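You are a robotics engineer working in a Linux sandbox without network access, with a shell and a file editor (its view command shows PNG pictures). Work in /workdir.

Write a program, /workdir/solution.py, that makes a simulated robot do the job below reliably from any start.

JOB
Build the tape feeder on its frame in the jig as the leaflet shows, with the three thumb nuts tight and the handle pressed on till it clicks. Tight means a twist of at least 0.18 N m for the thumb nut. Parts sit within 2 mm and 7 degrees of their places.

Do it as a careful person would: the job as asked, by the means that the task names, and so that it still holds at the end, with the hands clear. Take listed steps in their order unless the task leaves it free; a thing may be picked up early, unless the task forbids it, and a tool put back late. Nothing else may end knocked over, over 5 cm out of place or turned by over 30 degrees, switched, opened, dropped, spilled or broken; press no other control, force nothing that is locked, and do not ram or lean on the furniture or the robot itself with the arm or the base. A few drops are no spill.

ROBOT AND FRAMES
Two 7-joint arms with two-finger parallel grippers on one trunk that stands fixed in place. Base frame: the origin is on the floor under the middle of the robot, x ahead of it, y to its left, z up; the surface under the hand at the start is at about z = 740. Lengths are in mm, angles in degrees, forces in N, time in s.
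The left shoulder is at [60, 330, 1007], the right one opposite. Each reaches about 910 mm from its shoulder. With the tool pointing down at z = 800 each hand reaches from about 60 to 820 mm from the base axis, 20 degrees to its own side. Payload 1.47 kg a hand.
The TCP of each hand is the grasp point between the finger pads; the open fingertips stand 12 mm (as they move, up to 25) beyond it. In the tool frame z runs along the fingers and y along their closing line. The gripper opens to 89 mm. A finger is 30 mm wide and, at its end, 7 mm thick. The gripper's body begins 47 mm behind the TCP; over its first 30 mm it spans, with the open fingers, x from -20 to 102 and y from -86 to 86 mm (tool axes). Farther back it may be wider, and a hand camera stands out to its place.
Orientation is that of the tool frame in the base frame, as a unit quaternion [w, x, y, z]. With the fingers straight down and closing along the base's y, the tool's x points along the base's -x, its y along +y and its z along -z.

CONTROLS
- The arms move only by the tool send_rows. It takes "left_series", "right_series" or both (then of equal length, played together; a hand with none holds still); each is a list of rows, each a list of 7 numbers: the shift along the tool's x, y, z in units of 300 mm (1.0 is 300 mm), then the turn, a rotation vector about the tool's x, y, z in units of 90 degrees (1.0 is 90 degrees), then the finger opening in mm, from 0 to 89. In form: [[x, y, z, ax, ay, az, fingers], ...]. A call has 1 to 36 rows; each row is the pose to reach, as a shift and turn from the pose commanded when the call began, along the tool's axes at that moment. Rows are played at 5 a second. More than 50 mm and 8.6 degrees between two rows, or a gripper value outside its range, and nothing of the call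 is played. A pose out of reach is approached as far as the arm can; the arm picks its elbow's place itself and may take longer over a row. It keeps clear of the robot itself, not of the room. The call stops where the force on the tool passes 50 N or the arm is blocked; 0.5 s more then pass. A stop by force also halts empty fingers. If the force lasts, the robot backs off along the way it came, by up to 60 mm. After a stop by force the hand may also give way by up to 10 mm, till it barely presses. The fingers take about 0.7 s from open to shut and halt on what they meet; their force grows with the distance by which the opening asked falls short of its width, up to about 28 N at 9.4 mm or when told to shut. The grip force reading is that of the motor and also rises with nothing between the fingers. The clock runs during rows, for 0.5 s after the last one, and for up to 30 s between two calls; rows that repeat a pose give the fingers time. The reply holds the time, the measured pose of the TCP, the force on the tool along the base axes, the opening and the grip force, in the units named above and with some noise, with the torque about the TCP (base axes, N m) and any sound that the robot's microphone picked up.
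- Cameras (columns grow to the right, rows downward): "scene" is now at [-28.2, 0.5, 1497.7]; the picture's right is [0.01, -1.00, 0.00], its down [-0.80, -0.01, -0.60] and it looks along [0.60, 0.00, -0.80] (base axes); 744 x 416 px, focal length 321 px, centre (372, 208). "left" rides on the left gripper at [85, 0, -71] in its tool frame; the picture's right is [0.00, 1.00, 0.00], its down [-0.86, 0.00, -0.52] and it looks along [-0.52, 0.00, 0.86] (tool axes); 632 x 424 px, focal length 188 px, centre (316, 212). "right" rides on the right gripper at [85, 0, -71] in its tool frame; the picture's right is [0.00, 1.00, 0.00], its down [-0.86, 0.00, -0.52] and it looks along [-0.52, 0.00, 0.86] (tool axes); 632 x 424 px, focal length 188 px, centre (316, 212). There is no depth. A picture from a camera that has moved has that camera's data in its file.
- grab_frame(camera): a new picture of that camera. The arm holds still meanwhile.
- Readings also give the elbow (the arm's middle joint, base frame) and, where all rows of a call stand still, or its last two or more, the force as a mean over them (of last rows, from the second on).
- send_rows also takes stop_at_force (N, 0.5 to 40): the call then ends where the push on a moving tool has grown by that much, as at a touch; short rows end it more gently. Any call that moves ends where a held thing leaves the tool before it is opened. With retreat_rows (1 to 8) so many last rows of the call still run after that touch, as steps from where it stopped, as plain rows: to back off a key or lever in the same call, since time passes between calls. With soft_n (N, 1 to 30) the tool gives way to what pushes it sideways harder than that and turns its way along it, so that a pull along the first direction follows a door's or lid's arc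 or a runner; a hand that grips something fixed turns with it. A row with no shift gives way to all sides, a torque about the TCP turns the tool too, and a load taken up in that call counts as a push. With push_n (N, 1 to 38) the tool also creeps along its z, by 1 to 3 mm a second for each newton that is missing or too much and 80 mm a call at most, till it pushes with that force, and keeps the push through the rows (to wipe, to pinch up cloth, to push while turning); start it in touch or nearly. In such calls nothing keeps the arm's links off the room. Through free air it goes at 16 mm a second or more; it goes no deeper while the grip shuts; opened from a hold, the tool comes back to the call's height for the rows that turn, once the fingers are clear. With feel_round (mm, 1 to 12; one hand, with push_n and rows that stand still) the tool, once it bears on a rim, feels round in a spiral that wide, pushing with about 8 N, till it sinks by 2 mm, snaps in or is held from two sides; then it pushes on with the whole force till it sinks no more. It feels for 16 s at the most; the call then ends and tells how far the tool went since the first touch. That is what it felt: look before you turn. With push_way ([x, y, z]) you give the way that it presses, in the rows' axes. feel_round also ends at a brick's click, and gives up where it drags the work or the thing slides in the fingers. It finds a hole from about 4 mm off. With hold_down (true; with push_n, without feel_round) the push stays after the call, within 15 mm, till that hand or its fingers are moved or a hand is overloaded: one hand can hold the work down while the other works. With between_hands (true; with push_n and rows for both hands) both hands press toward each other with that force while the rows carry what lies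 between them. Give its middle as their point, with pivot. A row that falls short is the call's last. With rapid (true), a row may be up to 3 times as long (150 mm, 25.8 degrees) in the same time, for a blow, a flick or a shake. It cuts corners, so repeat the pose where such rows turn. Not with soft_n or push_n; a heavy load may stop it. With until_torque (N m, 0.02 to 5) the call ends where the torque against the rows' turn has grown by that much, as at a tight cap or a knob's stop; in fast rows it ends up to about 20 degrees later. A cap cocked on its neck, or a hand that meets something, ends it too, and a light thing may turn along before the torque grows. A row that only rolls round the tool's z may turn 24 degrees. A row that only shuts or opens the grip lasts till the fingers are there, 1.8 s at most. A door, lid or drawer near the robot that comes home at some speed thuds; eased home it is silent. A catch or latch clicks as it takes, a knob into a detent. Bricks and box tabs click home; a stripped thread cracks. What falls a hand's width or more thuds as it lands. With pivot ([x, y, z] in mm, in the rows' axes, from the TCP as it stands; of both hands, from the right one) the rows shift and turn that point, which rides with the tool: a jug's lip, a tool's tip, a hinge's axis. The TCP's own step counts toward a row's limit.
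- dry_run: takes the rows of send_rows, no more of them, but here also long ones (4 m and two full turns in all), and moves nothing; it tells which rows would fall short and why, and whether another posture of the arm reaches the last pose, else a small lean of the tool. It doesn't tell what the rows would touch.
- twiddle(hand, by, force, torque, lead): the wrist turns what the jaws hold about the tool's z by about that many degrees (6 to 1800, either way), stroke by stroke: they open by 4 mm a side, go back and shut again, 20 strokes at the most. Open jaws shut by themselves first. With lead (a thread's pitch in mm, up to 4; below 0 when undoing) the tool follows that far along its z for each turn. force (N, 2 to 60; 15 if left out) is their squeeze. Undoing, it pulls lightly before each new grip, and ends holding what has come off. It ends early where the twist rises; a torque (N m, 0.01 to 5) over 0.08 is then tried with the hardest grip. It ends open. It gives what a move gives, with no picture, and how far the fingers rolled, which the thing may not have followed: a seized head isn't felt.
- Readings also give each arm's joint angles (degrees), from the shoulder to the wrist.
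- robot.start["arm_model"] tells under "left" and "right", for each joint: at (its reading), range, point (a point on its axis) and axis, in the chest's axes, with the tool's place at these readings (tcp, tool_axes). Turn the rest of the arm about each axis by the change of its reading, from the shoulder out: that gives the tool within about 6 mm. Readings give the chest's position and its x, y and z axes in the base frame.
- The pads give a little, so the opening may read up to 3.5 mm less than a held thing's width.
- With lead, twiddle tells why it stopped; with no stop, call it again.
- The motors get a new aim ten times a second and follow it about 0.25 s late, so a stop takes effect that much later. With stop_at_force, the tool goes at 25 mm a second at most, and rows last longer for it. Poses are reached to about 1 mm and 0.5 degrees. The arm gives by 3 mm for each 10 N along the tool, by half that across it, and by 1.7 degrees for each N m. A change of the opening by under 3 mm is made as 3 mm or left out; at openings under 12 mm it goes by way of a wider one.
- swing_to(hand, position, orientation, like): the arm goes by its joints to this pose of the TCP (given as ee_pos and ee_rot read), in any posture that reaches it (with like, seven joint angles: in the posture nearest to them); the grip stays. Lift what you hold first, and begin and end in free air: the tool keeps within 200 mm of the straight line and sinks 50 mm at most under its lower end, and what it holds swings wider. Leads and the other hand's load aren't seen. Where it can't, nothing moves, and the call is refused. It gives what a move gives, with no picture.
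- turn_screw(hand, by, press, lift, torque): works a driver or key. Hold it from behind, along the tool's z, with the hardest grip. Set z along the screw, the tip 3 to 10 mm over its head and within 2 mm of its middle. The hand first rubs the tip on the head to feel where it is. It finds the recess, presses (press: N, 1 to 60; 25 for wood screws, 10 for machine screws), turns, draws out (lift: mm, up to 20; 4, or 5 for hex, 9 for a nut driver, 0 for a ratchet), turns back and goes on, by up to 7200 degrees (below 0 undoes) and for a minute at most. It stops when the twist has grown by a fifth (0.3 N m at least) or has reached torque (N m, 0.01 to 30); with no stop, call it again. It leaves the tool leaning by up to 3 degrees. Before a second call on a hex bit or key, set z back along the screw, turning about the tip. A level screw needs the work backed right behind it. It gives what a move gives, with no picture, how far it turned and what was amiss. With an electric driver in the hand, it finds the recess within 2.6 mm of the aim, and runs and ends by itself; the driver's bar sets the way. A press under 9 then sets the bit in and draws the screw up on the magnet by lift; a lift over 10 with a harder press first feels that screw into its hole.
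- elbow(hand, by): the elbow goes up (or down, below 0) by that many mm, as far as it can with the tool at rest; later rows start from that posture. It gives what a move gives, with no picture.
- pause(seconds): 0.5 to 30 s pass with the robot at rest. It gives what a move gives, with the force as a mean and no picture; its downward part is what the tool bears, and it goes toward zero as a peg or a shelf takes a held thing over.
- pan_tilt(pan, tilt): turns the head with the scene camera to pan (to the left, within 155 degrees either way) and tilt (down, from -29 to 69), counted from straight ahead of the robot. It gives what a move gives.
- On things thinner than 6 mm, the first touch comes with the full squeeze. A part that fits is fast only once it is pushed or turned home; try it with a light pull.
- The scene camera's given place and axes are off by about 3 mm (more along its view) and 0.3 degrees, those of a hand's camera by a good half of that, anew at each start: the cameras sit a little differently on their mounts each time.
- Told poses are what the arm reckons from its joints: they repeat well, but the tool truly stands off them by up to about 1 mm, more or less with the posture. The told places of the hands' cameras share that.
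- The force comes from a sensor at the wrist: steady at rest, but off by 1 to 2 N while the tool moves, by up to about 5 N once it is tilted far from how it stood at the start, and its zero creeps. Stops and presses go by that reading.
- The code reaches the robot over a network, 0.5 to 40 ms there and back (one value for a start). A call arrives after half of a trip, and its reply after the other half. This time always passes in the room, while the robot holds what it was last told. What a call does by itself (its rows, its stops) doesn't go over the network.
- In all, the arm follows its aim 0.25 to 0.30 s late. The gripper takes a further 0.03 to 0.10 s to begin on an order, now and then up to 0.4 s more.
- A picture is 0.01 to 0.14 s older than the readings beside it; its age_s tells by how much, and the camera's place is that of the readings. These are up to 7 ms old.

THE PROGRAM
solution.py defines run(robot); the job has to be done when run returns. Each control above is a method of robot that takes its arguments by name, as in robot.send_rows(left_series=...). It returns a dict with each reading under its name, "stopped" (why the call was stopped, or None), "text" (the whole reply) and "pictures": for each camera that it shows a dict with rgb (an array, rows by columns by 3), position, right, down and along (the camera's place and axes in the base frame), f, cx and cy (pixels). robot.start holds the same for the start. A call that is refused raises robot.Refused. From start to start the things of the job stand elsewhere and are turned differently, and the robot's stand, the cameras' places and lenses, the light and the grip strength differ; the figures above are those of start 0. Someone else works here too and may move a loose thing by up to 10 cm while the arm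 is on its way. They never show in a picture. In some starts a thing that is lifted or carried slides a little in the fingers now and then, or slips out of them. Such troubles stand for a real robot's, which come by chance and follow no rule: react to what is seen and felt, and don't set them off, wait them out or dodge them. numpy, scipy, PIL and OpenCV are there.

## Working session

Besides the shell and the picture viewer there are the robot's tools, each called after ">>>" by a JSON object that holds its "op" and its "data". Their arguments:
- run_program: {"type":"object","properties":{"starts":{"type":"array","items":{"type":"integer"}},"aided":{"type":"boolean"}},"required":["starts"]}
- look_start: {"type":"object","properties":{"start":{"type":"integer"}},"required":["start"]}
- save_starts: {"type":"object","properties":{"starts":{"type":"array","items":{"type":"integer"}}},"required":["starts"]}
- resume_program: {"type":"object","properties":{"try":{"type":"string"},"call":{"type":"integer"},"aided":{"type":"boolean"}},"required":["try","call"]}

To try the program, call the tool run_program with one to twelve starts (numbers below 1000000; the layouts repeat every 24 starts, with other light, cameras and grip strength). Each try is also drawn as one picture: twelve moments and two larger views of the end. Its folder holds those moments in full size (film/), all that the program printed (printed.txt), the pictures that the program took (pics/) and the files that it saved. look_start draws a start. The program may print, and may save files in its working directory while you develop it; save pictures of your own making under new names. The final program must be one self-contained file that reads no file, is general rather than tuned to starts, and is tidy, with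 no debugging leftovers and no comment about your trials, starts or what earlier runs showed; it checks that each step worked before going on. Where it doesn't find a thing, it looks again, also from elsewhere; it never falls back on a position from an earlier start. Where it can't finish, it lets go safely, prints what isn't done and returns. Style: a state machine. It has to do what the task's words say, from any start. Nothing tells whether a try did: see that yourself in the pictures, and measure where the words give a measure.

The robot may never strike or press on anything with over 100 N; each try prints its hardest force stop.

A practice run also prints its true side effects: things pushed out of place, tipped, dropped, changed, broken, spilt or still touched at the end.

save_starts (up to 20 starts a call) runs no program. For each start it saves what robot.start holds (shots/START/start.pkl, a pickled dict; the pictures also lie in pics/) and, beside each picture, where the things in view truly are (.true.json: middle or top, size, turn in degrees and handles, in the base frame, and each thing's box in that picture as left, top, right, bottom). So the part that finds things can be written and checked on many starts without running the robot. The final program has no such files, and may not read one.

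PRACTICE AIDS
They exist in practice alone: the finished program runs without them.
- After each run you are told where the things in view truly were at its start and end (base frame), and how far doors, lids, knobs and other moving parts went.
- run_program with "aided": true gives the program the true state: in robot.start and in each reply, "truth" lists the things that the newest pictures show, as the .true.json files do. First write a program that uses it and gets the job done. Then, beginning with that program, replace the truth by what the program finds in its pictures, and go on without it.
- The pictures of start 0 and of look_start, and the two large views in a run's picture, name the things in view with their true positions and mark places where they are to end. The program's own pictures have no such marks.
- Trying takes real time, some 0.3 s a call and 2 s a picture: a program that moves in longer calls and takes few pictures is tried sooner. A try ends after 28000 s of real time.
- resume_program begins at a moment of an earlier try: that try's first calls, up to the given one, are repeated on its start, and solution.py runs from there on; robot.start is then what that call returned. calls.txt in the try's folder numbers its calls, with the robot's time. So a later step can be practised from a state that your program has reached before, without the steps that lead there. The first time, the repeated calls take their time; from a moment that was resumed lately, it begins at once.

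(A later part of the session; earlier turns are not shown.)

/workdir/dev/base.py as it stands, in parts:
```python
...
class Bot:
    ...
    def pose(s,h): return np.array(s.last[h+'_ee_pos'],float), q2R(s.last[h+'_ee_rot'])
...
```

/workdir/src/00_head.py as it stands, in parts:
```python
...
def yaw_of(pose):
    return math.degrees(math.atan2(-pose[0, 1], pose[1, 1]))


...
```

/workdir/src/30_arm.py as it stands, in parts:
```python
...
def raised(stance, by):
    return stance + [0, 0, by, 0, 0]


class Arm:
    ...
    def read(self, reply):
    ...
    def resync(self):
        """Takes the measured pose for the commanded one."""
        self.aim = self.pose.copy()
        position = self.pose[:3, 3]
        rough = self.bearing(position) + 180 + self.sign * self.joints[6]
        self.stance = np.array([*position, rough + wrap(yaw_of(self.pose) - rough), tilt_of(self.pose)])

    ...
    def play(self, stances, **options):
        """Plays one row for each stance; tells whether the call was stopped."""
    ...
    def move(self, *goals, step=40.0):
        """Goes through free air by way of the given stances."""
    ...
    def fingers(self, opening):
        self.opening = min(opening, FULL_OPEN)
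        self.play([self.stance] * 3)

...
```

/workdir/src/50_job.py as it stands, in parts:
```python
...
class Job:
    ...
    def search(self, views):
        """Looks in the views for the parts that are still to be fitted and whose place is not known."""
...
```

>>> {"op": "resume_program", "data": {"try": "014_start24", "call": 339}}

```text
start 24: the program ran to its end; ended at 804 s after 102 calls; force stops 0; side effects: none; picture: runs/015_start24/film.png
truly, at the start (base frame, mm): white gear middle [741.0, 450.0, 751.0], turned 120.0 degrees; yellow gear middle [586.0, 223.0, 747.0], turned -114.0 degrees; sprocket wheel middle [726.0, 193.0, 745.0], turned -100.0 degrees; stepper drive middle [640.0, 503.0, 751.0], turned 125.0 degrees; feeder control card middle [345.0, 104.0, 746.0], turned -87.0 degrees; guide roller middle [654.0, 237.0, 750.0], turned 93.0 degrees; guide roller middle [511.0, 222.0, 750.0], turned -21.0 degrees; peel wheel middle [743.0, -240.0, 749.0], turned 21.0 degrees; pinch wheel middle [611.0, -372.0, 749.0], turned -141.0 degrees; latch lever middle [550.0, -467.0, 749.0], turned 146.0 degrees; feeder side cover middle [703.0, -25.0, 748.0], turned -87.0 degrees; thumb nut middle [430.0, -189.0, 747.0], turned 51.0 degrees; thumb nut middle [390.0, -50.0, 747.0], turned -39.0 degrees; thumb nut middle [573.0, -278.0, 747.0], turned -10.0 degrees; feeder handle middle [563.0, -230.0, 753.0], turned -4.0 degrees; feeder frame middle [576.0, -2.0, 766.0], turned -90.0 degrees
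truly, at the end (base frame, mm): white gear middle [562.0, 92.0, 762.0], turned 120.0 degrees; yellow gear middle [567.0, 122.0, 764.0], turned -134.0 degrees; sprocket wheel middle [592.0, 141.0, 768.0], turned -100.0 degrees; stepper drive middle [562.0, 65.0, 763.0], turned -91.0 degrees; feeder control card middle [559.0, -8.0, 763.0], turned -91.0 degrees; guide roller middle [605.0, 27.0, 762.0], turned 92.0 degrees; guide roller middle [604.0, 80.0, 762.0], turned -16.0 degrees; peel wheel middle [601.0, -68.0, 761.0], turned 46.0 degrees; pinch wheel middle [601.0, -98.0, 761.0], turned -134.0 degrees; latch lever middle [551.0, -115.0, 761.0], turned -90.0 degrees; feeder side cover middle [576.0, 19.0, 782.0], turned -90.0 degrees; thumb nut middle [608.0, -20.0, 784.0], turned 26.0 degrees; thumb nut middle [545.0, 160.0, 784.0], turned -56.0 degrees; thumb nut middle [573.0, -278.0, 747.0], turned -10.0 degrees; feeder handle middle [563.0, -230.0, 753.0], turned -4.0 degrees; feeder frame middle [576.0, -2.0, 766.0], turned -90.0 degrees
```

```bash
cd /workdir; grep -v -e '^ back' -e '^ shut' runs/015_start24/trace.txt | sed 's/  */ /g'; sed -n 2,10p runs/015_start24/trace.txt
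```

```text
start t654.0 [606.9 -18.5 810. ] yaw -164.7 [ 0.2 -0.1 0. ] [0.04 0. 0.02] 25.7 27.9 stopped in row 13 (right hand): the force on the tool changed by as mu
fwd0 n4 total 0 t655.3 [606.7 -18.9 809.7] yaw 111.9 [ 0.4 -0.2 0.1] [ 0.03 -0.04 0.04] 25.7 27.9 
fwd1 n8 total 83 t660.6 [606.8 -19. 809.6] yaw 111.8 [ 0.5 -0.6 -0.4] [ 0.05 -0.01 0.02] 25.7 27.6 
fwd2 n4 total 171 t664.7 [606.7 -18.8 809.7] yaw 111.9 [ 0. -0.2 -0.2] [ 0.04 -0.04 0.03] 25.7 28.5 
fwd3 n8 total 259 t669.7 [606.9 -18.6 809.4] yaw 112.0 [ 0.9 0.4 -0.2] [-0.01 0. 0.03] 26.0 28.7 
fwd4 n4 total 347 t674.3 [606.9 -18.2 809. ] yaw 111.9 [ 1.3 2. -0.5] [ 0.03 -0.02 -0.01] 26.0 27.5 
fwd5 n8 total 435 t679.6 [606.9 -18.6 808.7] yaw 112.0 [ 0.7 0.2 -0.4] [0.04 0.03 0.01] 26.0 28.4 
fwd6 n4 total 523 t684.1 [607.1 -18.6 808.9] yaw 112.2 [ 1.1 -0.1 -0.3] [0.05 0.02 0. ] 26.0 27.7 
fwd7 n8 total 611 t689.7 [606.9 -18.3 808.1] yaw 112.0 [ 0.6 0.1 -0.5] [ 0.04 0.01 -0.01] 26.0 27.4 
fwd8 n4 total 699 t694.6 [607. -18.7 807.7] yaw 112.0 [ 1.6 0.8 -0.5] [0.07 0.02 0.03] 26.0 27.9 
fwd9 n8 total 787 t699.8 [607. -18.7 808. ] yaw 112.2 [ 0.6 -0.1 -0.1] [ 0.08 -0.02 -0.01] 25.7 27.9 
fwd10 n4 total 875 t704.3 [607. -18.8 807.8] yaw 112.0 [ 0.5 -0.6 -0.3] [ 0.1 -0.04 0.01] 25.7 28.1 
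fwd11 n8 total 963 t709.2 [606.9 -19.1 807.4] yaw 111.8 [-0.2 -0.4 -0.5] [ 0.1 -0.06 0. ] 25.7 27.3 
fwd12 n4 total 1051 t714.6 [606.7 -18.3 806.9] yaw 112.2 [ 1. -0.1 -2. ] [ 0.15 -0.02 -0.01] 25.7 27.9 
fwd13 n8 total 1139 t720.3 [606.9 -19. 807.7] yaw 112.0 [ 0.2 -0.8 0. ] [ 0.05 0.05 -0.01] 25.7 27.8 
fwd14 n4 total 1227 t724.5 [606.8 -19.1 806.6] yaw 112.0 [ 0.1 -0.9 -0.2] [ 0.07 -0.17 0.01] 26.0 28.0 
fwd15 n8 total 1315 t729.5 [606.9 -18.7 806.4] yaw 112.1 [ 0.8 -0.8 -0.4] [ 0.09 0.07 -0.02] 26.0 27.8 
fwd16 n4 total 1403 t733.6 [607. -18.9 806.5] yaw 112.0 [ 0.5 -0.7 -0.3] [ 0.07 0.04 -0.02] 26.0 27.6 
fwd17 n8 total 1491 t738.5 [607.1 -19.3 806.4] yaw 111.9 [ 1. -0.4 -0.6] [ 0.1 0.03 -0.02] 26.0 27.6 
fwd18 n4 total 1579 t742.6 [607.1 -19.2 806.5] yaw 111.9 [ 0.5 -0.6 -0.2] [ 0.08 0.02 -0.02] 26.0 27.7 
fwd19 n8 total 1667 t747.4 [607.1 -18.9 806.5] yaw 111.9 [ 0.9 -0.6 -0.1] [0.07 0.03 0.03] 26.0 27.6 
fwd20 n4 total 1755 t751.5 [607.2 -19.1 806.1] yaw 112.0 [ 0. -1.5 0.2] [ 0.11 0.01 -0.01] 25.7 28.3 
fwd21 n8 total 1843 t756.4 [606.9 -18.7 805.4] yaw 112.0 [ 0.4 -0.4 0. ] [ 0.06 0.03 -0.01] 25.7 27.9 
fwd22 n4 total 1931 t760.5 [606.9 -18.8 805.4] yaw 111.8 [ 0.9 -0.5 0.1] [0.1 0.04 0.04] 25.7 28.0 
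fwd23 n8 total 2019 t765.4 [607.1 -18.8 804.9] yaw 112.0 [ 1. 0.3 -0.7] [ 0.04 0.03 -0.01] 25.7 27.5 
fwd24 n4 total 2107 t769.4 [606.7 -18.7 805.2] yaw 152.8 [-0.3 0. -0.5] [ 0.01 0.04 -0.11] 25.7 28.2 stopped in row 4 (right hand): the torque grew by the amount asked; th
pause t770.9 [606.8 -18.8 805.2] yaw 153.0 [ 0.5 0.4 -0.6] [ 0.25 -0.11 0. ] 25.7 28.0 
tight 0 t772.1 [606.7 -18.9 805.2] yaw 150.6 [-0.1 -0.9 0.5] [-0.11 0.19 0.18] 25.7 28.2 
tight 1 t773.2 [606.7 -18.9 805.2] yaw 147.6 [-0.7 -1.9 0.9] [0.18 0.02 0.16] 25.7 28.2 
tight 2 t774.4 [606.6 -18.9 805.2] yaw 144.5 [ 0.7 -0.5 -0.5] [ 0.26 -0.09 0.2 ] 25.7 27.6 
tight 3 t775.5 [606.6 -18.8 805.2] yaw 141.7 [ 1.4 1.4 -0.5] [-0.04 -0.02 0.22] 25.7 27.9 
tight 4 t776.7 [606.6 -18.8 805.1] yaw 138.7 [ 1.2 0.6 -0.6] [ 0.16 -0.05 0.16] 25.7 28.1 
tight 5 t777.9 [606.6 -18.8 805.1] yaw 135.8 [-0.6 -1.8 0.5] [ 0.13 -0.03 0.29] 25.7 27.9 
tight 6 t779.0 [606.6 -18.8 805.1] yaw 132.7 [ 0.9 0.2 -0.6] [ 0.2 -0.13 0.21] 25.7 27.5 
tight 7 t780.2 [606.5 -18.7 805.1] yaw 129.7 [ 0.5 -0.5 -0.7] [ 0.18 -0.15 0.32] 25.7 27.4 
tight 8 t781.3 [606.3 -18.6 804.8] yaw 126.6 [-0.1 -0.5 0.5] [-0.12 0.11 0.24] 25.7 27.7 
tight 9 t782.5 [606.3 -18.6 804.8] yaw 123.8 [-0.5 -1.1 0.5] [ 0.12 -0.08 0.31] 26.0 27.9 
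tight 10 t783.6 [606.5 -18.6 804.7] yaw 120.7 [-3. -2. 1.3] [0. 0.1 0.27] 26.0 28.1 
tight 11 t784.8 [606.7 -19.1 804.7] yaw 117.3 [ 1.2 0.5 -0.7] [-0.08 0.09 0.07] 26.0 27.9 
tight 12 t786.0 [606.6 -18.9 804.7] yaw 114.3 [ 0.4 0.2 -0.4] [-0.07 0.17 0.14] 26.0 27.6 
tight 13 t790.1 [607.5 -18.8 805.3] yaw -162.1 [ 0.1 -0.7 -0.2] [0.12 0.05 0.18] 25.7 27.9 
tight 14 t791.3 [607.4 -18.8 805.3] yaw -165.1 [ 0.1 -0.8 -0.3] [0.18 0.03 0.17] 25.7 27.8 
tight 15 t792.4 [607.4 -18.9 805.3] yaw -168.2 [ 0.3 -0.3 -0.3] [-0.01 0.03 0.2 ] 25.7 27.8 
tight 16 t793.6 [607.4 -18.9 805.3] yaw -171.1 [ 0.8 0.3 -0.5] [-0.14 0.04 0.18] 26.0 27.5 
tight 17 t794.8 [607.4 -19. 805.2] yaw -174.3 [ 1. -0.1 -0.6] [ 0.23 -0.02 0.24] 26.0 28.0 
tight 18 t795.9 [607.4 -19. 805.2] yaw -177.3 [ 0.2 0.2 -0.5] [-0.21 0.04 0.13] 26.0 27.8 
tight 19 t797.1 [607.4 -19.1 805.2] yaw 179.8 [-0.3 -1.2 0.1] [-0.01 0.06 0.11] 26.0 28.2 
tight 20 t798.2 [607.3 -19. 805.2] yaw 176.7 [ 0.1 -0.4 -0.6] [-0.02 0.04 0.17] 25.7 27.9 
tight 21 t799.4 [607.4 -19. 805.1] yaw 173.9 [ 0.3 -1. -0.3] [ 0.13 -0.02 0.23] 25.7 27.9 
tight 22 t800.5 [607.4 -19. 805.1] yaw 170.9 [ 1.4 0.9 -0.7] [ 0.03 -0.01 0.25] 25.7 27.2 
tight 23 t801.7 [607.3 -19. 805.1] yaw 167.8 [ 0.9 0.4 -0.6] [-0.15 0.04 0.2 ] 25.7 27.9 
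open t803.1 [607.4 -19. 805.2] yaw 167.3 [ 0.2 -0.3 -0.5] [0.05 0.01 0.01] 33.5 0.0 
fwd0 n4 total 0 t655.3 [606.7 -18.9 809.7] yaw 111.9 [ 0.4 -0.2  0.1] [ 0.03 -0.04  0.04] 25.7 27.9  
 back t657.1 [607.2 -19.  809.9] yaw -159.6 [-0.2 -0.2 -0.5] [ 0.03 -0.05  0.  ] 33.5 0.0  
 shut t658.4 [607.1 -18.8 809.8] yaw -160.1 [-0.1  0.1 -0.4] [ 0.01 -0.03  0.03] 25.7 28.3  
fwd1 n8 total 83 t660.6 [606.8 -19.  809.6] yaw 111.8 [ 0.5 -0.6 -0.4] [ 0.05 -0.01  0.02] 25.7 27.6  
 back t662.4 [607.2 -18.9 810.1] yaw -159.7 [-0.1 -0.3 -0.3] [ 0.02 -0.02  0.01] 33.5 0.1  
 shut t663.3 [607.  -18.5 810.1] yaw -160.2 [-0.2  0.2 -0.3] [-0.01 -0.03  0.03] 25.7 28.1  
fwd2 n4 total 171 t664.7 [606.7 -18.8 809.7] yaw 111.9 [ 0.  -0.2 -0.2] [ 0.04 -0.04  0.03] 25.7 28.5  
 back t666.6 [606.9 -18.5 809.6] yaw -159.8 [-0.3  0.  -0.4] [ 0.01 -0.06  0.01] 33.5 0.1  
 shut t667.5 [606.9 -18.5 809.6] yaw -159.8 [ 0.1 -0.5 -0.4] [ 0.05 -0.03  0.02] 26.0 27.7  
```

```bash
cd /workdir && cat src/00_head.py src/10_models.py src/20_vision.py src/30_arm.py > solution.py && cat >> solution.py <<'E'

def run(robot):
    arm=Arm(robot,'right'); arm.opening=0
    out=open('trace.txt','w')
    def nut():
        r=robot.grab_frame(camera='right')
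        t=r['truth']; t=t if isinstance(t,list) else t.get('right',t)
        try: return [x for x in t if 'nut' in str(x) and abs(x['middle'][0]-607)<6]
        except Exception as e: return str(t)[:600]
    def show(tag,more=''):
        r=arm.reply
        print(tag,f"t{r['time_s']:.1f}",np.round(arm.pose[:3,3],1),f"yaw {yaw_of(arm.pose):.1f}",arm.force,arm.torque,arm.width,r.get('heard',''),(r['stopped'] or '')[:170],more,file=out,flush=True)
    show('start',nut())
    at=arm.stance.copy(); total=0
    def back():
        z=arm.stance[2]; arm.opening=33.6
        arm.play([arm.stance]+[np.r_[at[:2],z,arm.stance[3]+(200-arm.stance[3])*(i+1)/4,0] for i in range(4)])
        arm.opening=0; arm.play([arm.stance])
    for k in range(24):
        y0=arm.stance[3]; n=4
        rows=[np.r_[at[:2],at[2]-0.8*(total+(y0-112)*(i+1)/n)/360,y0-(y0-112)*(i+1)/n,0] for i in range(n)]
        stopped=arm.play(rows,until_torque=0.12)
        total+=y0-arm.stance[3]
        if k%6==5 or stopped: show(f'fwd{k} total {total:.0f}',nut())
        back()
        if stopped: break
    for k in range(26):
        if arm.stance[3]<118: back()
        arm.play([arm.stance-[0,0,0,5,0]]); T=[arm.torque[2]]
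        for _ in range(3): T.append(robot.pause(seconds=0.5)['right_wrist_torque'][2])
        show(f'tight {k} {np.round(T,2)}',nut())
    back()
    for k in range(2):
        arm.read(robot.twiddle(hand='right',by=45,force=28,torque=0.3,lead=0.8)); arm.resync()
        show('twiddle',[nut(),[l for l in arm.reply['text'].split('\n') if l.startswith(('fingers','strokes'))]])
    arm.opening=33.6; arm.move(np.r_[at[:2],at[2]-4.8,112,0]); arm.fingers(0)
    for k in range(12):
        arm.play([arm.stance+[0,0,0,4,0]]); T=[arm.torque[2]]
        for _ in range(2): T.append(robot.pause(seconds=0.5)['right_wrist_torque'][2])
        show(f'undo {k} {np.round(T,2)}',nut())
    arm.fingers(34); show('open')
    arm.move(raised(arm.stance,60))
E
python -c "import ast;ast.parse(open('/workdir/solution.py').read())"
```

```text
(no output)
```

>>> {"op": "resume_program", "data": {"try": "014_start24", "call": 339, "aided": true}}

```text
start 24: the program ran to its end; ended at 926 s after 267 calls; force stops 0; side effects: none; picture: runs/016_start24/film.png
truly, at the start (base frame, mm): white gear middle [741.0, 450.0, 751.0], turned 120.0 degrees; yellow gear middle [586.0, 223.0, 747.0], turned -114.0 degrees; sprocket wheel middle [726.0, 193.0, 745.0], turned -100.0 degrees; stepper drive middle [640.0, 503.0, 751.0], turned 125.0 degrees; feeder control card middle [345.0, 104.0, 746.0], turned -87.0 degrees; guide roller middle [654.0, 237.0, 750.0], turned 93.0 degrees; guide roller middle [511.0, 222.0, 750.0], turned -21.0 degrees; peel wheel middle [743.0, -240.0, 749.0], turned 21.0 degrees; pinch wheel middle [611.0, -372.0, 749.0], turned -141.0 degrees; latch lever middle [550.0, -467.0, 749.0], turned 146.0 degrees; feeder side cover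 middle [703.0, -25.0, 748.0], turned -87.0 degrees; thumb nut middle [430.0, -189.0, 747.0], turned 51.0 degrees; thumb nut middle [390.0, -50.0, 747.0], turned -39.0 degrees; thumb nut middle [573.0, -278.0, 747.0], turned -10.0 degrees; feeder handle middle [563.0, -230.0, 753.0], turned -4.0 degrees; feeder frame middle [576.0, -2.0, 766.0], turned -90.0 degrees
truly, at the end (base frame, mm): white gear middle [561.0, 92.0, 762.0], turned 120.0 degrees; yellow gear middle [566.0, 121.0, 764.0], turned -134.0 degrees; sprocket wheel middle [591.0, 141.0, 768.0], turned -100.0 degrees; stepper drive middle [561.0, 64.0, 763.0], turned -90.0 degrees; feeder control card middle [559.0, -9.0, 763.0], turned -90.0 degrees; guide roller middle [605.0, 27.0, 762.0], turned 92.0 degrees; guide roller middle [603.0, 80.0, 762.0], turned -15.0 degrees; peel wheel middle [601.0, -68.0, 761.0], turned 46.0 degrees; pinch wheel middle [601.0, -98.0, 761.0], turned -134.0 degrees; latch lever middle [552.0, -115.0, 761.0], turned -90.0 degrees; feeder side cover middle [576.0, 19.0, 782.0], turned -90.0 degrees; thumb nut middle [608.0, -20.0, 784.0], turned 52.0 degrees; thumb nut middle [544.0, 159.0, 784.0], turned -55.0 degrees; thumb nut middle [573.0, -278.0, 747.0], turned -10.0 degrees; feeder handle middle [563.0, -230.0, 753.0], turned -4.0 degrees; feeder frame middle [576.0, -3.0, 766.0], turned -90.0 degrees
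```

```bash
cd /workdir; head -c 700 runs/016_start24/trace.txt; echo; python - <<'E'
import re
for l in open('/workdir/runs/016_start24/trace.txt'):
    m=re.search(r"'turn[^']*': *(-?[\d.]+)",l)
    mm=re.search(r"'middle': *(\[[^\]]*\])",l)
    print(re.sub(' +',' ',l.split("[{")[0])[:230], m and m[1], mm and mm[1], l[l.find("['fingers"):-1] if 'twiddle' in l else '')
E
```

```text
start t654.0 [606.9 -18.5 810. ] yaw -164.7 [ 0.2 -0.1  0. ] [0.04 0.   0.02] 25.7  stopped in row 13 (right hand): the force on the tool changed by as much as was asked; the commanded pose now lies on the row's line, as far along as the tool got [{'name': 'white gear', 'centre': [561.0, 92.0, 762.0], 'size': [41.0, 41.0, 21.0], 'yaw': 120.0, 'tilt': 0, 'foot_top_z': [752.0, 773.0]}, {'name': 'yellow gear', 'centre': [567.0, 122.0, 764.0], 'size': [43.0, 43.0, 14.0], 'yaw': -134.0, 'tilt': 0, 'foot_top_z': [757.0, 771.0]}, {'name': 'sprocket wheel', 'centre': [591.0, 142.0, 768.0], 'size': [47.0, 47.0, 10.0], 'yaw': -100.0, 'tilt': 0, 'foot_top_z': [763.0, 773.0]}, {'name': 'stepper drive', 
start t654.0 [606.9 -18.5 810. ] yaw -164.7 [ 0.2 -0.1 0. ] [0.04 0. 0.02] 25.7 stopped in row 13 (right hand): the force on the tool changed by as much as was asked; the commanded pose now lies on the row's line, as far along as  None None 
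fwd5 total 523 t677.3 [606.6 -18.8 808.4] yaw 111.9 [ 0.5 0.8 -0.5] [ 0.01 -0.07 -0.01] 26.0  None None 
fwd11 total 1051 t702.8 [607. -19.1 807.5] yaw 111.8 [ 0.7 -0.4 -0.1] [0.03 0.05 0. ] 25.7  None None 
fwd17 total 1579 t727.6 [606.9 -18.8 806.7] yaw 111.9 [ 0.2 -0.9 -0.4] [ 0.06 0.02 -0.02] 26.0  None None 
fwd23 total 2107 t752.5 [606.9 -18.9 805.6] yaw 112.2 [ 0.6 -0.5 0. ] [ 0.04 0.13 -0.02] 25.7  None None 
tight 0 [0.03 0.01 0.01 0.02] t756.0 [606.9 -18.4 805.1] yaw -165.1 [ 0.2 -0.4 -0.4] [ 0.04 -0.01 0.03] 25.7  None None 
tight 1 [ 0.01 -0.02 -0.01 -0.01] t759.8 [606.9 -18.4 805.1] yaw -169.8 [ 0.1 -0.6 -0.4] [0.07 0. 0.01] 25.7  None None 
tight 2 [-0.01 -0.01 -0.01 -0.01] t763.6 [606.9 -18.4 805.1] yaw -175.0 [ 0.5 -0.5 -0.5] [ 0.09 0.04 -0.01] 25.7  None None 
tight 3 [0.01 0.01 0.01 0.01] t767.5 [606.9 -18.4 805.1] yaw -179.9 [ 0.6 -0.3 -0.6] [0.05 0.07 0.01] 25.7  None None 
tight 4 [-0.01 -0.01 0.01 0.01] t771.3 [606.9 -18.5 805. ] yaw 175.0 [ 0.1 -0.6 0.3] [-0.04 0.12 -0.01] 25.7  None None 
tight 5 [ 0.05 -0.02 -0.03 0. ] t775.1 [606.9 -18.5 805. ] yaw 170.0 [-0.4 -1.7 0.2] [0.22 0.06 0.05] 25.7  None None 
tight 6 [0.09 0.06 0.07 0.05] t779.0 [606.9 -18.6 805. ] yaw 165.2 [-0.5 -1.3 -0.4] [ 0.23 -0.1 0.09] 25.7  None None 
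tight 7 [ 0.09 0.04 -0.02 0.01] t782.8 [606.9 -18.7 804.9] yaw 160.2 [ 0.4 -0.8 -0.6] [ 0.31 -0.08 0.09] 25.7  None None 
tight 8 [ 0.14 -0.01 0.11 -0.06] t786.8 [606.9 -18.8 804.9] yaw 155.3 [ 0. -1.2 -0.5] [ 0.23 -0.06 0.14] 25.7  None None 
tight 9 [0.2 0.12 0.03 0.04] t790.7 [607. -18.8 804.9] yaw 150.5 [-0.9 -2.4 -0.3] [0.14 0.01 0.2 ] 25.7  None None 
tight 10 [0.09 0.11 0.08 0.14] t795.3 [606.9 -19.1 804.8] yaw 145.1 [ 1.4 1.3 -0.6] [-0.16 0.09 0.09] 25.7  None None 
tight 11 [0.26 0.15 0.09 0.07] t799.1 [606.9 -19.1 804.8] yaw 140.7 [ 0.4 -1.1 -0.3] [0.08 0.12 0.26] 25.7  None None 
tight 12 [0.29 0.19 0.08 0.17] t803.0 [606.9 -19.1 804.9] yaw 135.4 [ 1.4 1. -1.5] [ 0.04 -0.05 0.29] 25.7  None None 
tight 13 [0.35 0.25 0.24 0.05] t806.8 [606.9 -19.2 804.9] yaw 130.8 [ 0.5 -0.7 -0.5] [ 0.15 -0.05 0.35] 25.7  None None 
tight 14 [0.37 0.13 0.04 0.17] t810.6 [606.8 -19. 805. ] yaw 125.7 [ 1.2 0.2 -0.4] [0.02 0.11 0.37] 25.7  None None 
tight 15 [0.32 0.08 0.2 0.12] t814.5 [606.9 -19.1 805.1] yaw 120.7 [ 0. 0.7 -0.7] [0.05 0.02 0.32] 26.0  None None 
tight 16 [0.26 0.14 0.04 0.07] t818.3 [606.9 -19.3 805.2] yaw 115.3 [ 0.1 -0.3 -0.5] [0.07 0. 0.26] 26.0  None None 
tight 17 [0.27 0.11 0.09 0.04] t825.7 [607.4 -18.5 806.1] yaw -164.4 [ 1.7 -0.3 1.3] [ 0.02 -0.01 0.27] 25.7  None None 
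tight 18 [0.28 0.13 0.05 0.1 ] t829.5 [606.8 -18.6 806. ] yaw -169.4 [ 0.9 -0.2 0.4] [-0.1 0. 0.28] 26.0  None None 
tight 19 [0.32 0.15 0.15 0.12] t833.4 [607.2 -18.6 806. ] yaw -174.4 [ 0.4 -0.5 -0.4] [0.07 0.02 0.32] 26.0  None None 
tight 20 [0.22 0.08 0.01 0.04] t837.2 [607.2 -18.7 805.9] yaw -179.7 [ 0.6 -1.1 -0.3] [0.04 0.06 0.22] 26.0  None None 
tight 21 [0.24 0.17 0.1 0.09] t841.0 [607.1 -18.7 805.9] yaw 175.5 [ 0.7 -0.9 -0.6] [0.16 0.01 0.24] 25.7  None None 
tight 22 [0.33 0.14 0.08 0.06] t844.9 [607. -18.8 805.8] yaw 170.4 [ 0.3 -0.3 0. ] [-0.09 0.05 0.33] 25.7  None None 
tight 23 [0.33 0.14 0.09 0.11] t848.7 [607.1 -18.8 805.8] yaw 165.4 [ 0.2 -1.1 -0.4] [0.13 0. 0.33] 26.0  None None 
tight 24 [0.26 0.14 0.1 0.08] t852.5 [607.1 -18.8 805.7] yaw 160.4 [-0.1 -1.5 0.3] [0.04 0.06 0.26] 26.0  None None 
tight 25 [ 0.2 0.1 -0.02 -0.06] t856.4 [607.1 -19.1 805.5] yaw 155.2 [ 0.5 -0.5 0.1] [0.05 0.01 0.2 ] 25.7  None None 
twiddle t873.8 [607.1 -18.6 805. ] yaw -169.7 [ 0.5 -0.5 -0.2] [0.07 0.04 0. ] 38.4 the twist at the wrist rose to the torque asked for [" None None ['fingers rolled: 1.0', 'strokes: 2']]
twiddle t885.4 [607.1 -18.7 805. ] yaw -170.4 [ 0.2 -0.3 -0.3] [0.05 0.01 0.01] 38.4 the twist at the wrist rose to the torque asked for [" None None ['fingers rolled: 1.0', 'strokes: 2']]
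undo 0 [-0.22 -0.15 -0.06] t890.1 [606.7 -17.9 805.5] yaw 115.6 [-0.1 -0.4 -0.4] [ 0.09 0.04 -0.22] 26.0  None None 
undo 1 [-0.21 -0.09 -0.02] t892.9 [606.7 -18.2 805.4] yaw 119.6 [-0.1 -0.2 -0.4] [ 0. 0.05 -0.21] 26.0  None None 
undo 2 [-0.19 -0.01 -0.1 ] t895.8 [606.6 -18.1 805.4] yaw 123.5 [ 0. -0.3 -0.2] [ 0.03 0. -0.19] 25.7  None None 
undo 3 [-0.17 -0.06 -0.06] t898.6 [606.6 -18.1 805.4] yaw 127.5 [ 0. -0.3 -0.1] [ 0.07 0.05 -0.17] 25.7  None None 
undo 4 [-0.3 -0.09 -0.03] t901.4 [606.5 -18.1 805.4] yaw 131.3 [ 0.7 0.7 -0.2] [ 0.03 0.05 -0.3 ] 25.7  None None 
undo 5 [-0.28 -0.15 -0.05] t904.2 [606.7 -18.3 805.4] yaw 135.3 [-0.3 -0.8 0.6] [-0.1 0.13 -0.28] 25.7  None None 
undo 6 [-0.28 -0.13 -0.03] t907.0 [606.8 -18.3 805.4] yaw 139.4 [-0.2 -1. 1.2] [-0.14 0.12 -0.28] 25.7  None None 
undo 7 [-0.28 -0.08 -0.01] t909.9 [606.8 -18.7 805.5] yaw 143.6 [ 0.4 0.1 -0.3] [-0.08 0.06 -0.28] 26.0  None None 
undo 8 [-0.19 -0.11 -0.09] t912.7 [606.8 -18.7 805.5] yaw 147.4 [-0.8 -1.6 0.1] [ 0.14 0.01 -0.19] 26.0  None None 
undo 9 [-0.22 -0.07 -0.03] t915.6 [606.8 -18.5 805.5] yaw 151.6 [-0.4 -1.4 -0.1] [-0.1 0.05 -0.22] 26.0  None None 
undo 10 [-0.16 -0.09 -0.01] t918.5 [606.7 -18.7 805.5] yaw 155.8 [ 0.9 0.1 -0.2] [ 0.25 -0.04 -0.16] 26.0  None None 
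undo 11 [-0.15 -0.03 -0.04] t921.3 [606.7 -18.8 805.4] yaw 159.9 [ 0.9 -0.4 -0.3] [-0.26 0.13 -0.15] 26.0  None None 
open t924.7 [606.6 -17.9 805.1] yaw 160.1 [ 0.4 -0.2 -0.1] [0.02 0.05 0.01] 34.4 
 None None 
```

```bash
cd /workdir && cut -c1-420 runs/012_start28/trace.txt | tail -n 42; grep -h -o "track \[[^]]*\]" runs/01[1-4]*/trace.txt | tr '\n' ' '
```

```text
  plan left cost 0.0 w14.7 [625.0 247.6 772.7 164.8 -0.0] [561.5 91.3 784.4 164.9 -0.0] part [625.0 247.6] -0.2 score 0.71
INSPECT white gear
  47 t83 9 l  p[624.5 248.0 834.7] F[0.5 -0.2 0.4] T[0.01 0.09 0.02] w88.8 j7 -12.1  
  48 pic 19 left
  plan left cost 0.0 w14.7 [624.8 247.9 772.7 167.4 -0.0] [561.5 91.3 784.4 164.9 -0.0] part [624.8 247.9] 2.4 score 0.75
GRASP white gear
  49 t86 4 l  p[624.7 248.1 801.2] F[0.4 -0.2 0.2] T[0.02 0.07 0.02] w24.0 j7 -10.1  
  50 t88 8 l {'stop_at_force': 8} p[624.9 248.4 772.4] F[0.3 0.4 0.3] T[-0.07 0.06 0.03] w24.0 j7 -10.6  
  51 t90 3 l  p[624.8 248.4 772.3] F[0.3 0.4 0.4] T[-0.07 0.05 0.03] w14.7 j7 -10.6  
  52 pic 20 left
  held [-0.39 0.36 -32.30 0.00 0.17 -165.00] score 0.82 moved [0.36 0.16 0.00 -0.00 -0.00 0.18]
CARRY white gear
  53 t91 3 l  p[624.9 248.6 784.7] F[0.4 0.1 0.1] T[-0.02 0.08 0.01] w14.7 j7 -10.4  
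  54 t93 9 l  p[560.9 91.7 832.8] F[0.4 -0.3 0.4] T[0.03 0.06 0.01] w14.7 j7 6.7  
MOUNT white gear
  55 pic 21 left
  track [-0.3 -0.0 0.2] [-0.0 0.1 -0.0] score 0.82
  seat [-0.51 -0.40 -0.20 -0.20 0.03 -0.04]
  goal [560.72 92.21 783.65 164.60 -0.28]
  56 t95 4 l  p[560.8 92.2 812.6] F[0.3 -0.1 0.3] T[0.02 0.04 0.01] w14.7 j7 6.4  
  57 pic 22 left
  track [-0.3 0.1 0.0] [-0.0 0.1 -0.0] score 0.86
  seat [-0.42 -0.40 -0.44 -0.11 -0.13 0.01]
  goal [560.67 92.31 783.54 164.60 -0.14]
  58 t96 2 l  p[560.9 91.9 808.6] F[0.0 0.2 0.3] T[-0.04 0.00 0.02] w14.7 j7 6.4  
  59 t97 18 l {'stop_at_force': 5} p[561.1 92.3 799.6] F[0.4 0.2 0.4] T[-0.02 0.07 0.01] w0.0 j7 6.7 stopped in row 6 (left hand): the held thing left the tool; the commanded pose is now the measured one {'stopped in row 6 (left hand)': 'the held thing left the tool; the commanded pose is now the measured one'}
  60 t98 2 l  p[561.1 92.3 799.9] F[0.2 0.2 0.3] T[-0.02 0.05 0.01] w0.0 j7 6.7  
  61 t100 13 l {'stop_at_force': 5} p[560.9 91.9 797.1] F[-0.1 0.2 0.8] T[-0.02 0.02 0.02] w0.0 j7 6.2 TOUCH {'stopped in row 5 (left hand)': "the force on the tool changed by as much as was asked; the commanded pose now lies on the row's line, as far along as the tool got"}
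  62 t101 2 l  p[561.0 91.8 797.1] F[0.3 0.1 0.4] T[-0.02 0.06 0.02] w0.0 j7 6.7  
  63 t102 11 l {'stop_at_force': 5} p[561.1 91.9 797.1] F[0.4 0.1 1.0] T[0.02 0.09 0.01] w0.0 j7 6.7 TOUCH {'stopped in row 4 (left hand)': "the force on the tool changed by as much as was asked; the commanded pose now lies on the row's line, as far along as the tool got"}
  64 t103 2 l  p[561.0 92.0 797.1] F[0.2 0.1 0.5] T[-0.01 0.05 0.01] w0.0 j7 6.3  
  65 t105 11 l {'stop_at_force': 5} p[561.1 92.0 797.1] F[0.0 0.1 0.9] T[0.00 0.06 0.01] w0.0 j7 6.3 TOUCH {'stopped in row 4 (left hand)': "the force on the tool changed by as much as was asked; the commanded pose now lies on the row's line, as far along as the tool got"}
  66 t106 2 l  p[561.2 91.9 797.1] F[0.1 0.1 0.6] T[0.00 0.06 0.01] w0.0 j7 6.3  
  67 t107 11 l {'stop_at_force': 5} p[561.3 91.9 797.1] F[0.2 0.0 0.8] T[0.02 0.09 0.02] w0.0 j7 6.3 TOUCH {'stopped in row 4 (left hand)': "the force on the tool changed by as much as was asked; the commanded pose now lies on the row's line, as far along as the tool got"}
  68 t108 2 l  p[561.3 91.9 797.1] F[0.4 0.1 0.6] T[-0.01 0.09 0.02] w0.0 j7 6.3  
  69 t109 11 l {'stop_at_force': 5} p[561.4 91.4 797.1] F[0.2 0.1 0.4] T[0.00 0.05 0.02] w0.0 j7 6.8 TOUCH {'stopped in row 4 (left hand)': "the force on the tool changed by as much as was asked; the commanded pose now lies on the row's line, as far along as the tool got"}
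  70 t110 2 l  p[561.6 92.8 797.2] F[0.1 0.2 0.3] T[-0.03 0.02 0.01] w0.0 j7 6.3  
  !! SETBACK the white gear does not go down on its seat
RECOVER white gear
LEAVE white gear
  71 t111 3 l  p[561.4 91.7 797.6] F[0.2 -0.3 0.7] T[0.02 0.04 0.01] w6.0 j7 6.3  
  72 t115 17 l  p[338.9 561.0 949.5] F[0.4 -0.5 0.4] T[0.07 0.08 0.02] w6.0 j7 -25.4  
track [-0.21 -0.03 -0.07 0.01 0.35 0.00] track [-0.09 -0.12 -0.02 -0.03 0.56 -0.00] track [-0.12 -0.02 -3.30 0.02 -0.15 0.00] track [-0.07 0.19 0.08 0.04 0.04 0.00] track [-0.30 -0.01 0.97 -0.01 -0.39 0.00] track [-0.32 0.35 0.09 -0.01 -0.41 -0.00] track [-0.4 -0.2 0.8] track [-0.4 -0.1 1.0] track [-0.3 0.4 0.2] track [-0.1 0.3 -0.0] track [-0.4 -0.2 0.7] track [-0.5 -0.0 0.8] track [0.3 -0.0 -0.8] track [0.1 0.2 -1.0] track [0.8 -0.2 -0.4] track [0.3 -0.2 -0.4] track [0.1 -0.6 -0.4] track [0.1 -0.6 -0.3] track [0.1 -0.0 -0.5] track [0.1 -0.0 -0.4] track [-0.1 0.4 -0.9] track [-0.0 0.4 -0.7] track [0.1 -0.0 -0.1] track [0.2 0.1 -0.3] track [0.2 -0.1 -0.9] track [0.1 0.1 -0.9] track [-0.3 -0.0 0.2] track [-0.3 0.1 0.0] track [-0.1 -0.5 0.0] track [1.0 -0.5 -0.5] track [-0.0 0.3 0.3] track [-0.0 0.1 0.5] track [0.4 -0.0 -0.9] track [0.4 -0.2 -0.5] track [0.4 -0.2 -0.3] track [0.4 -0.1 0.0] track [-0.2 -0.5 -0.5] track [-0.2 -0.2 -0.6] 
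```

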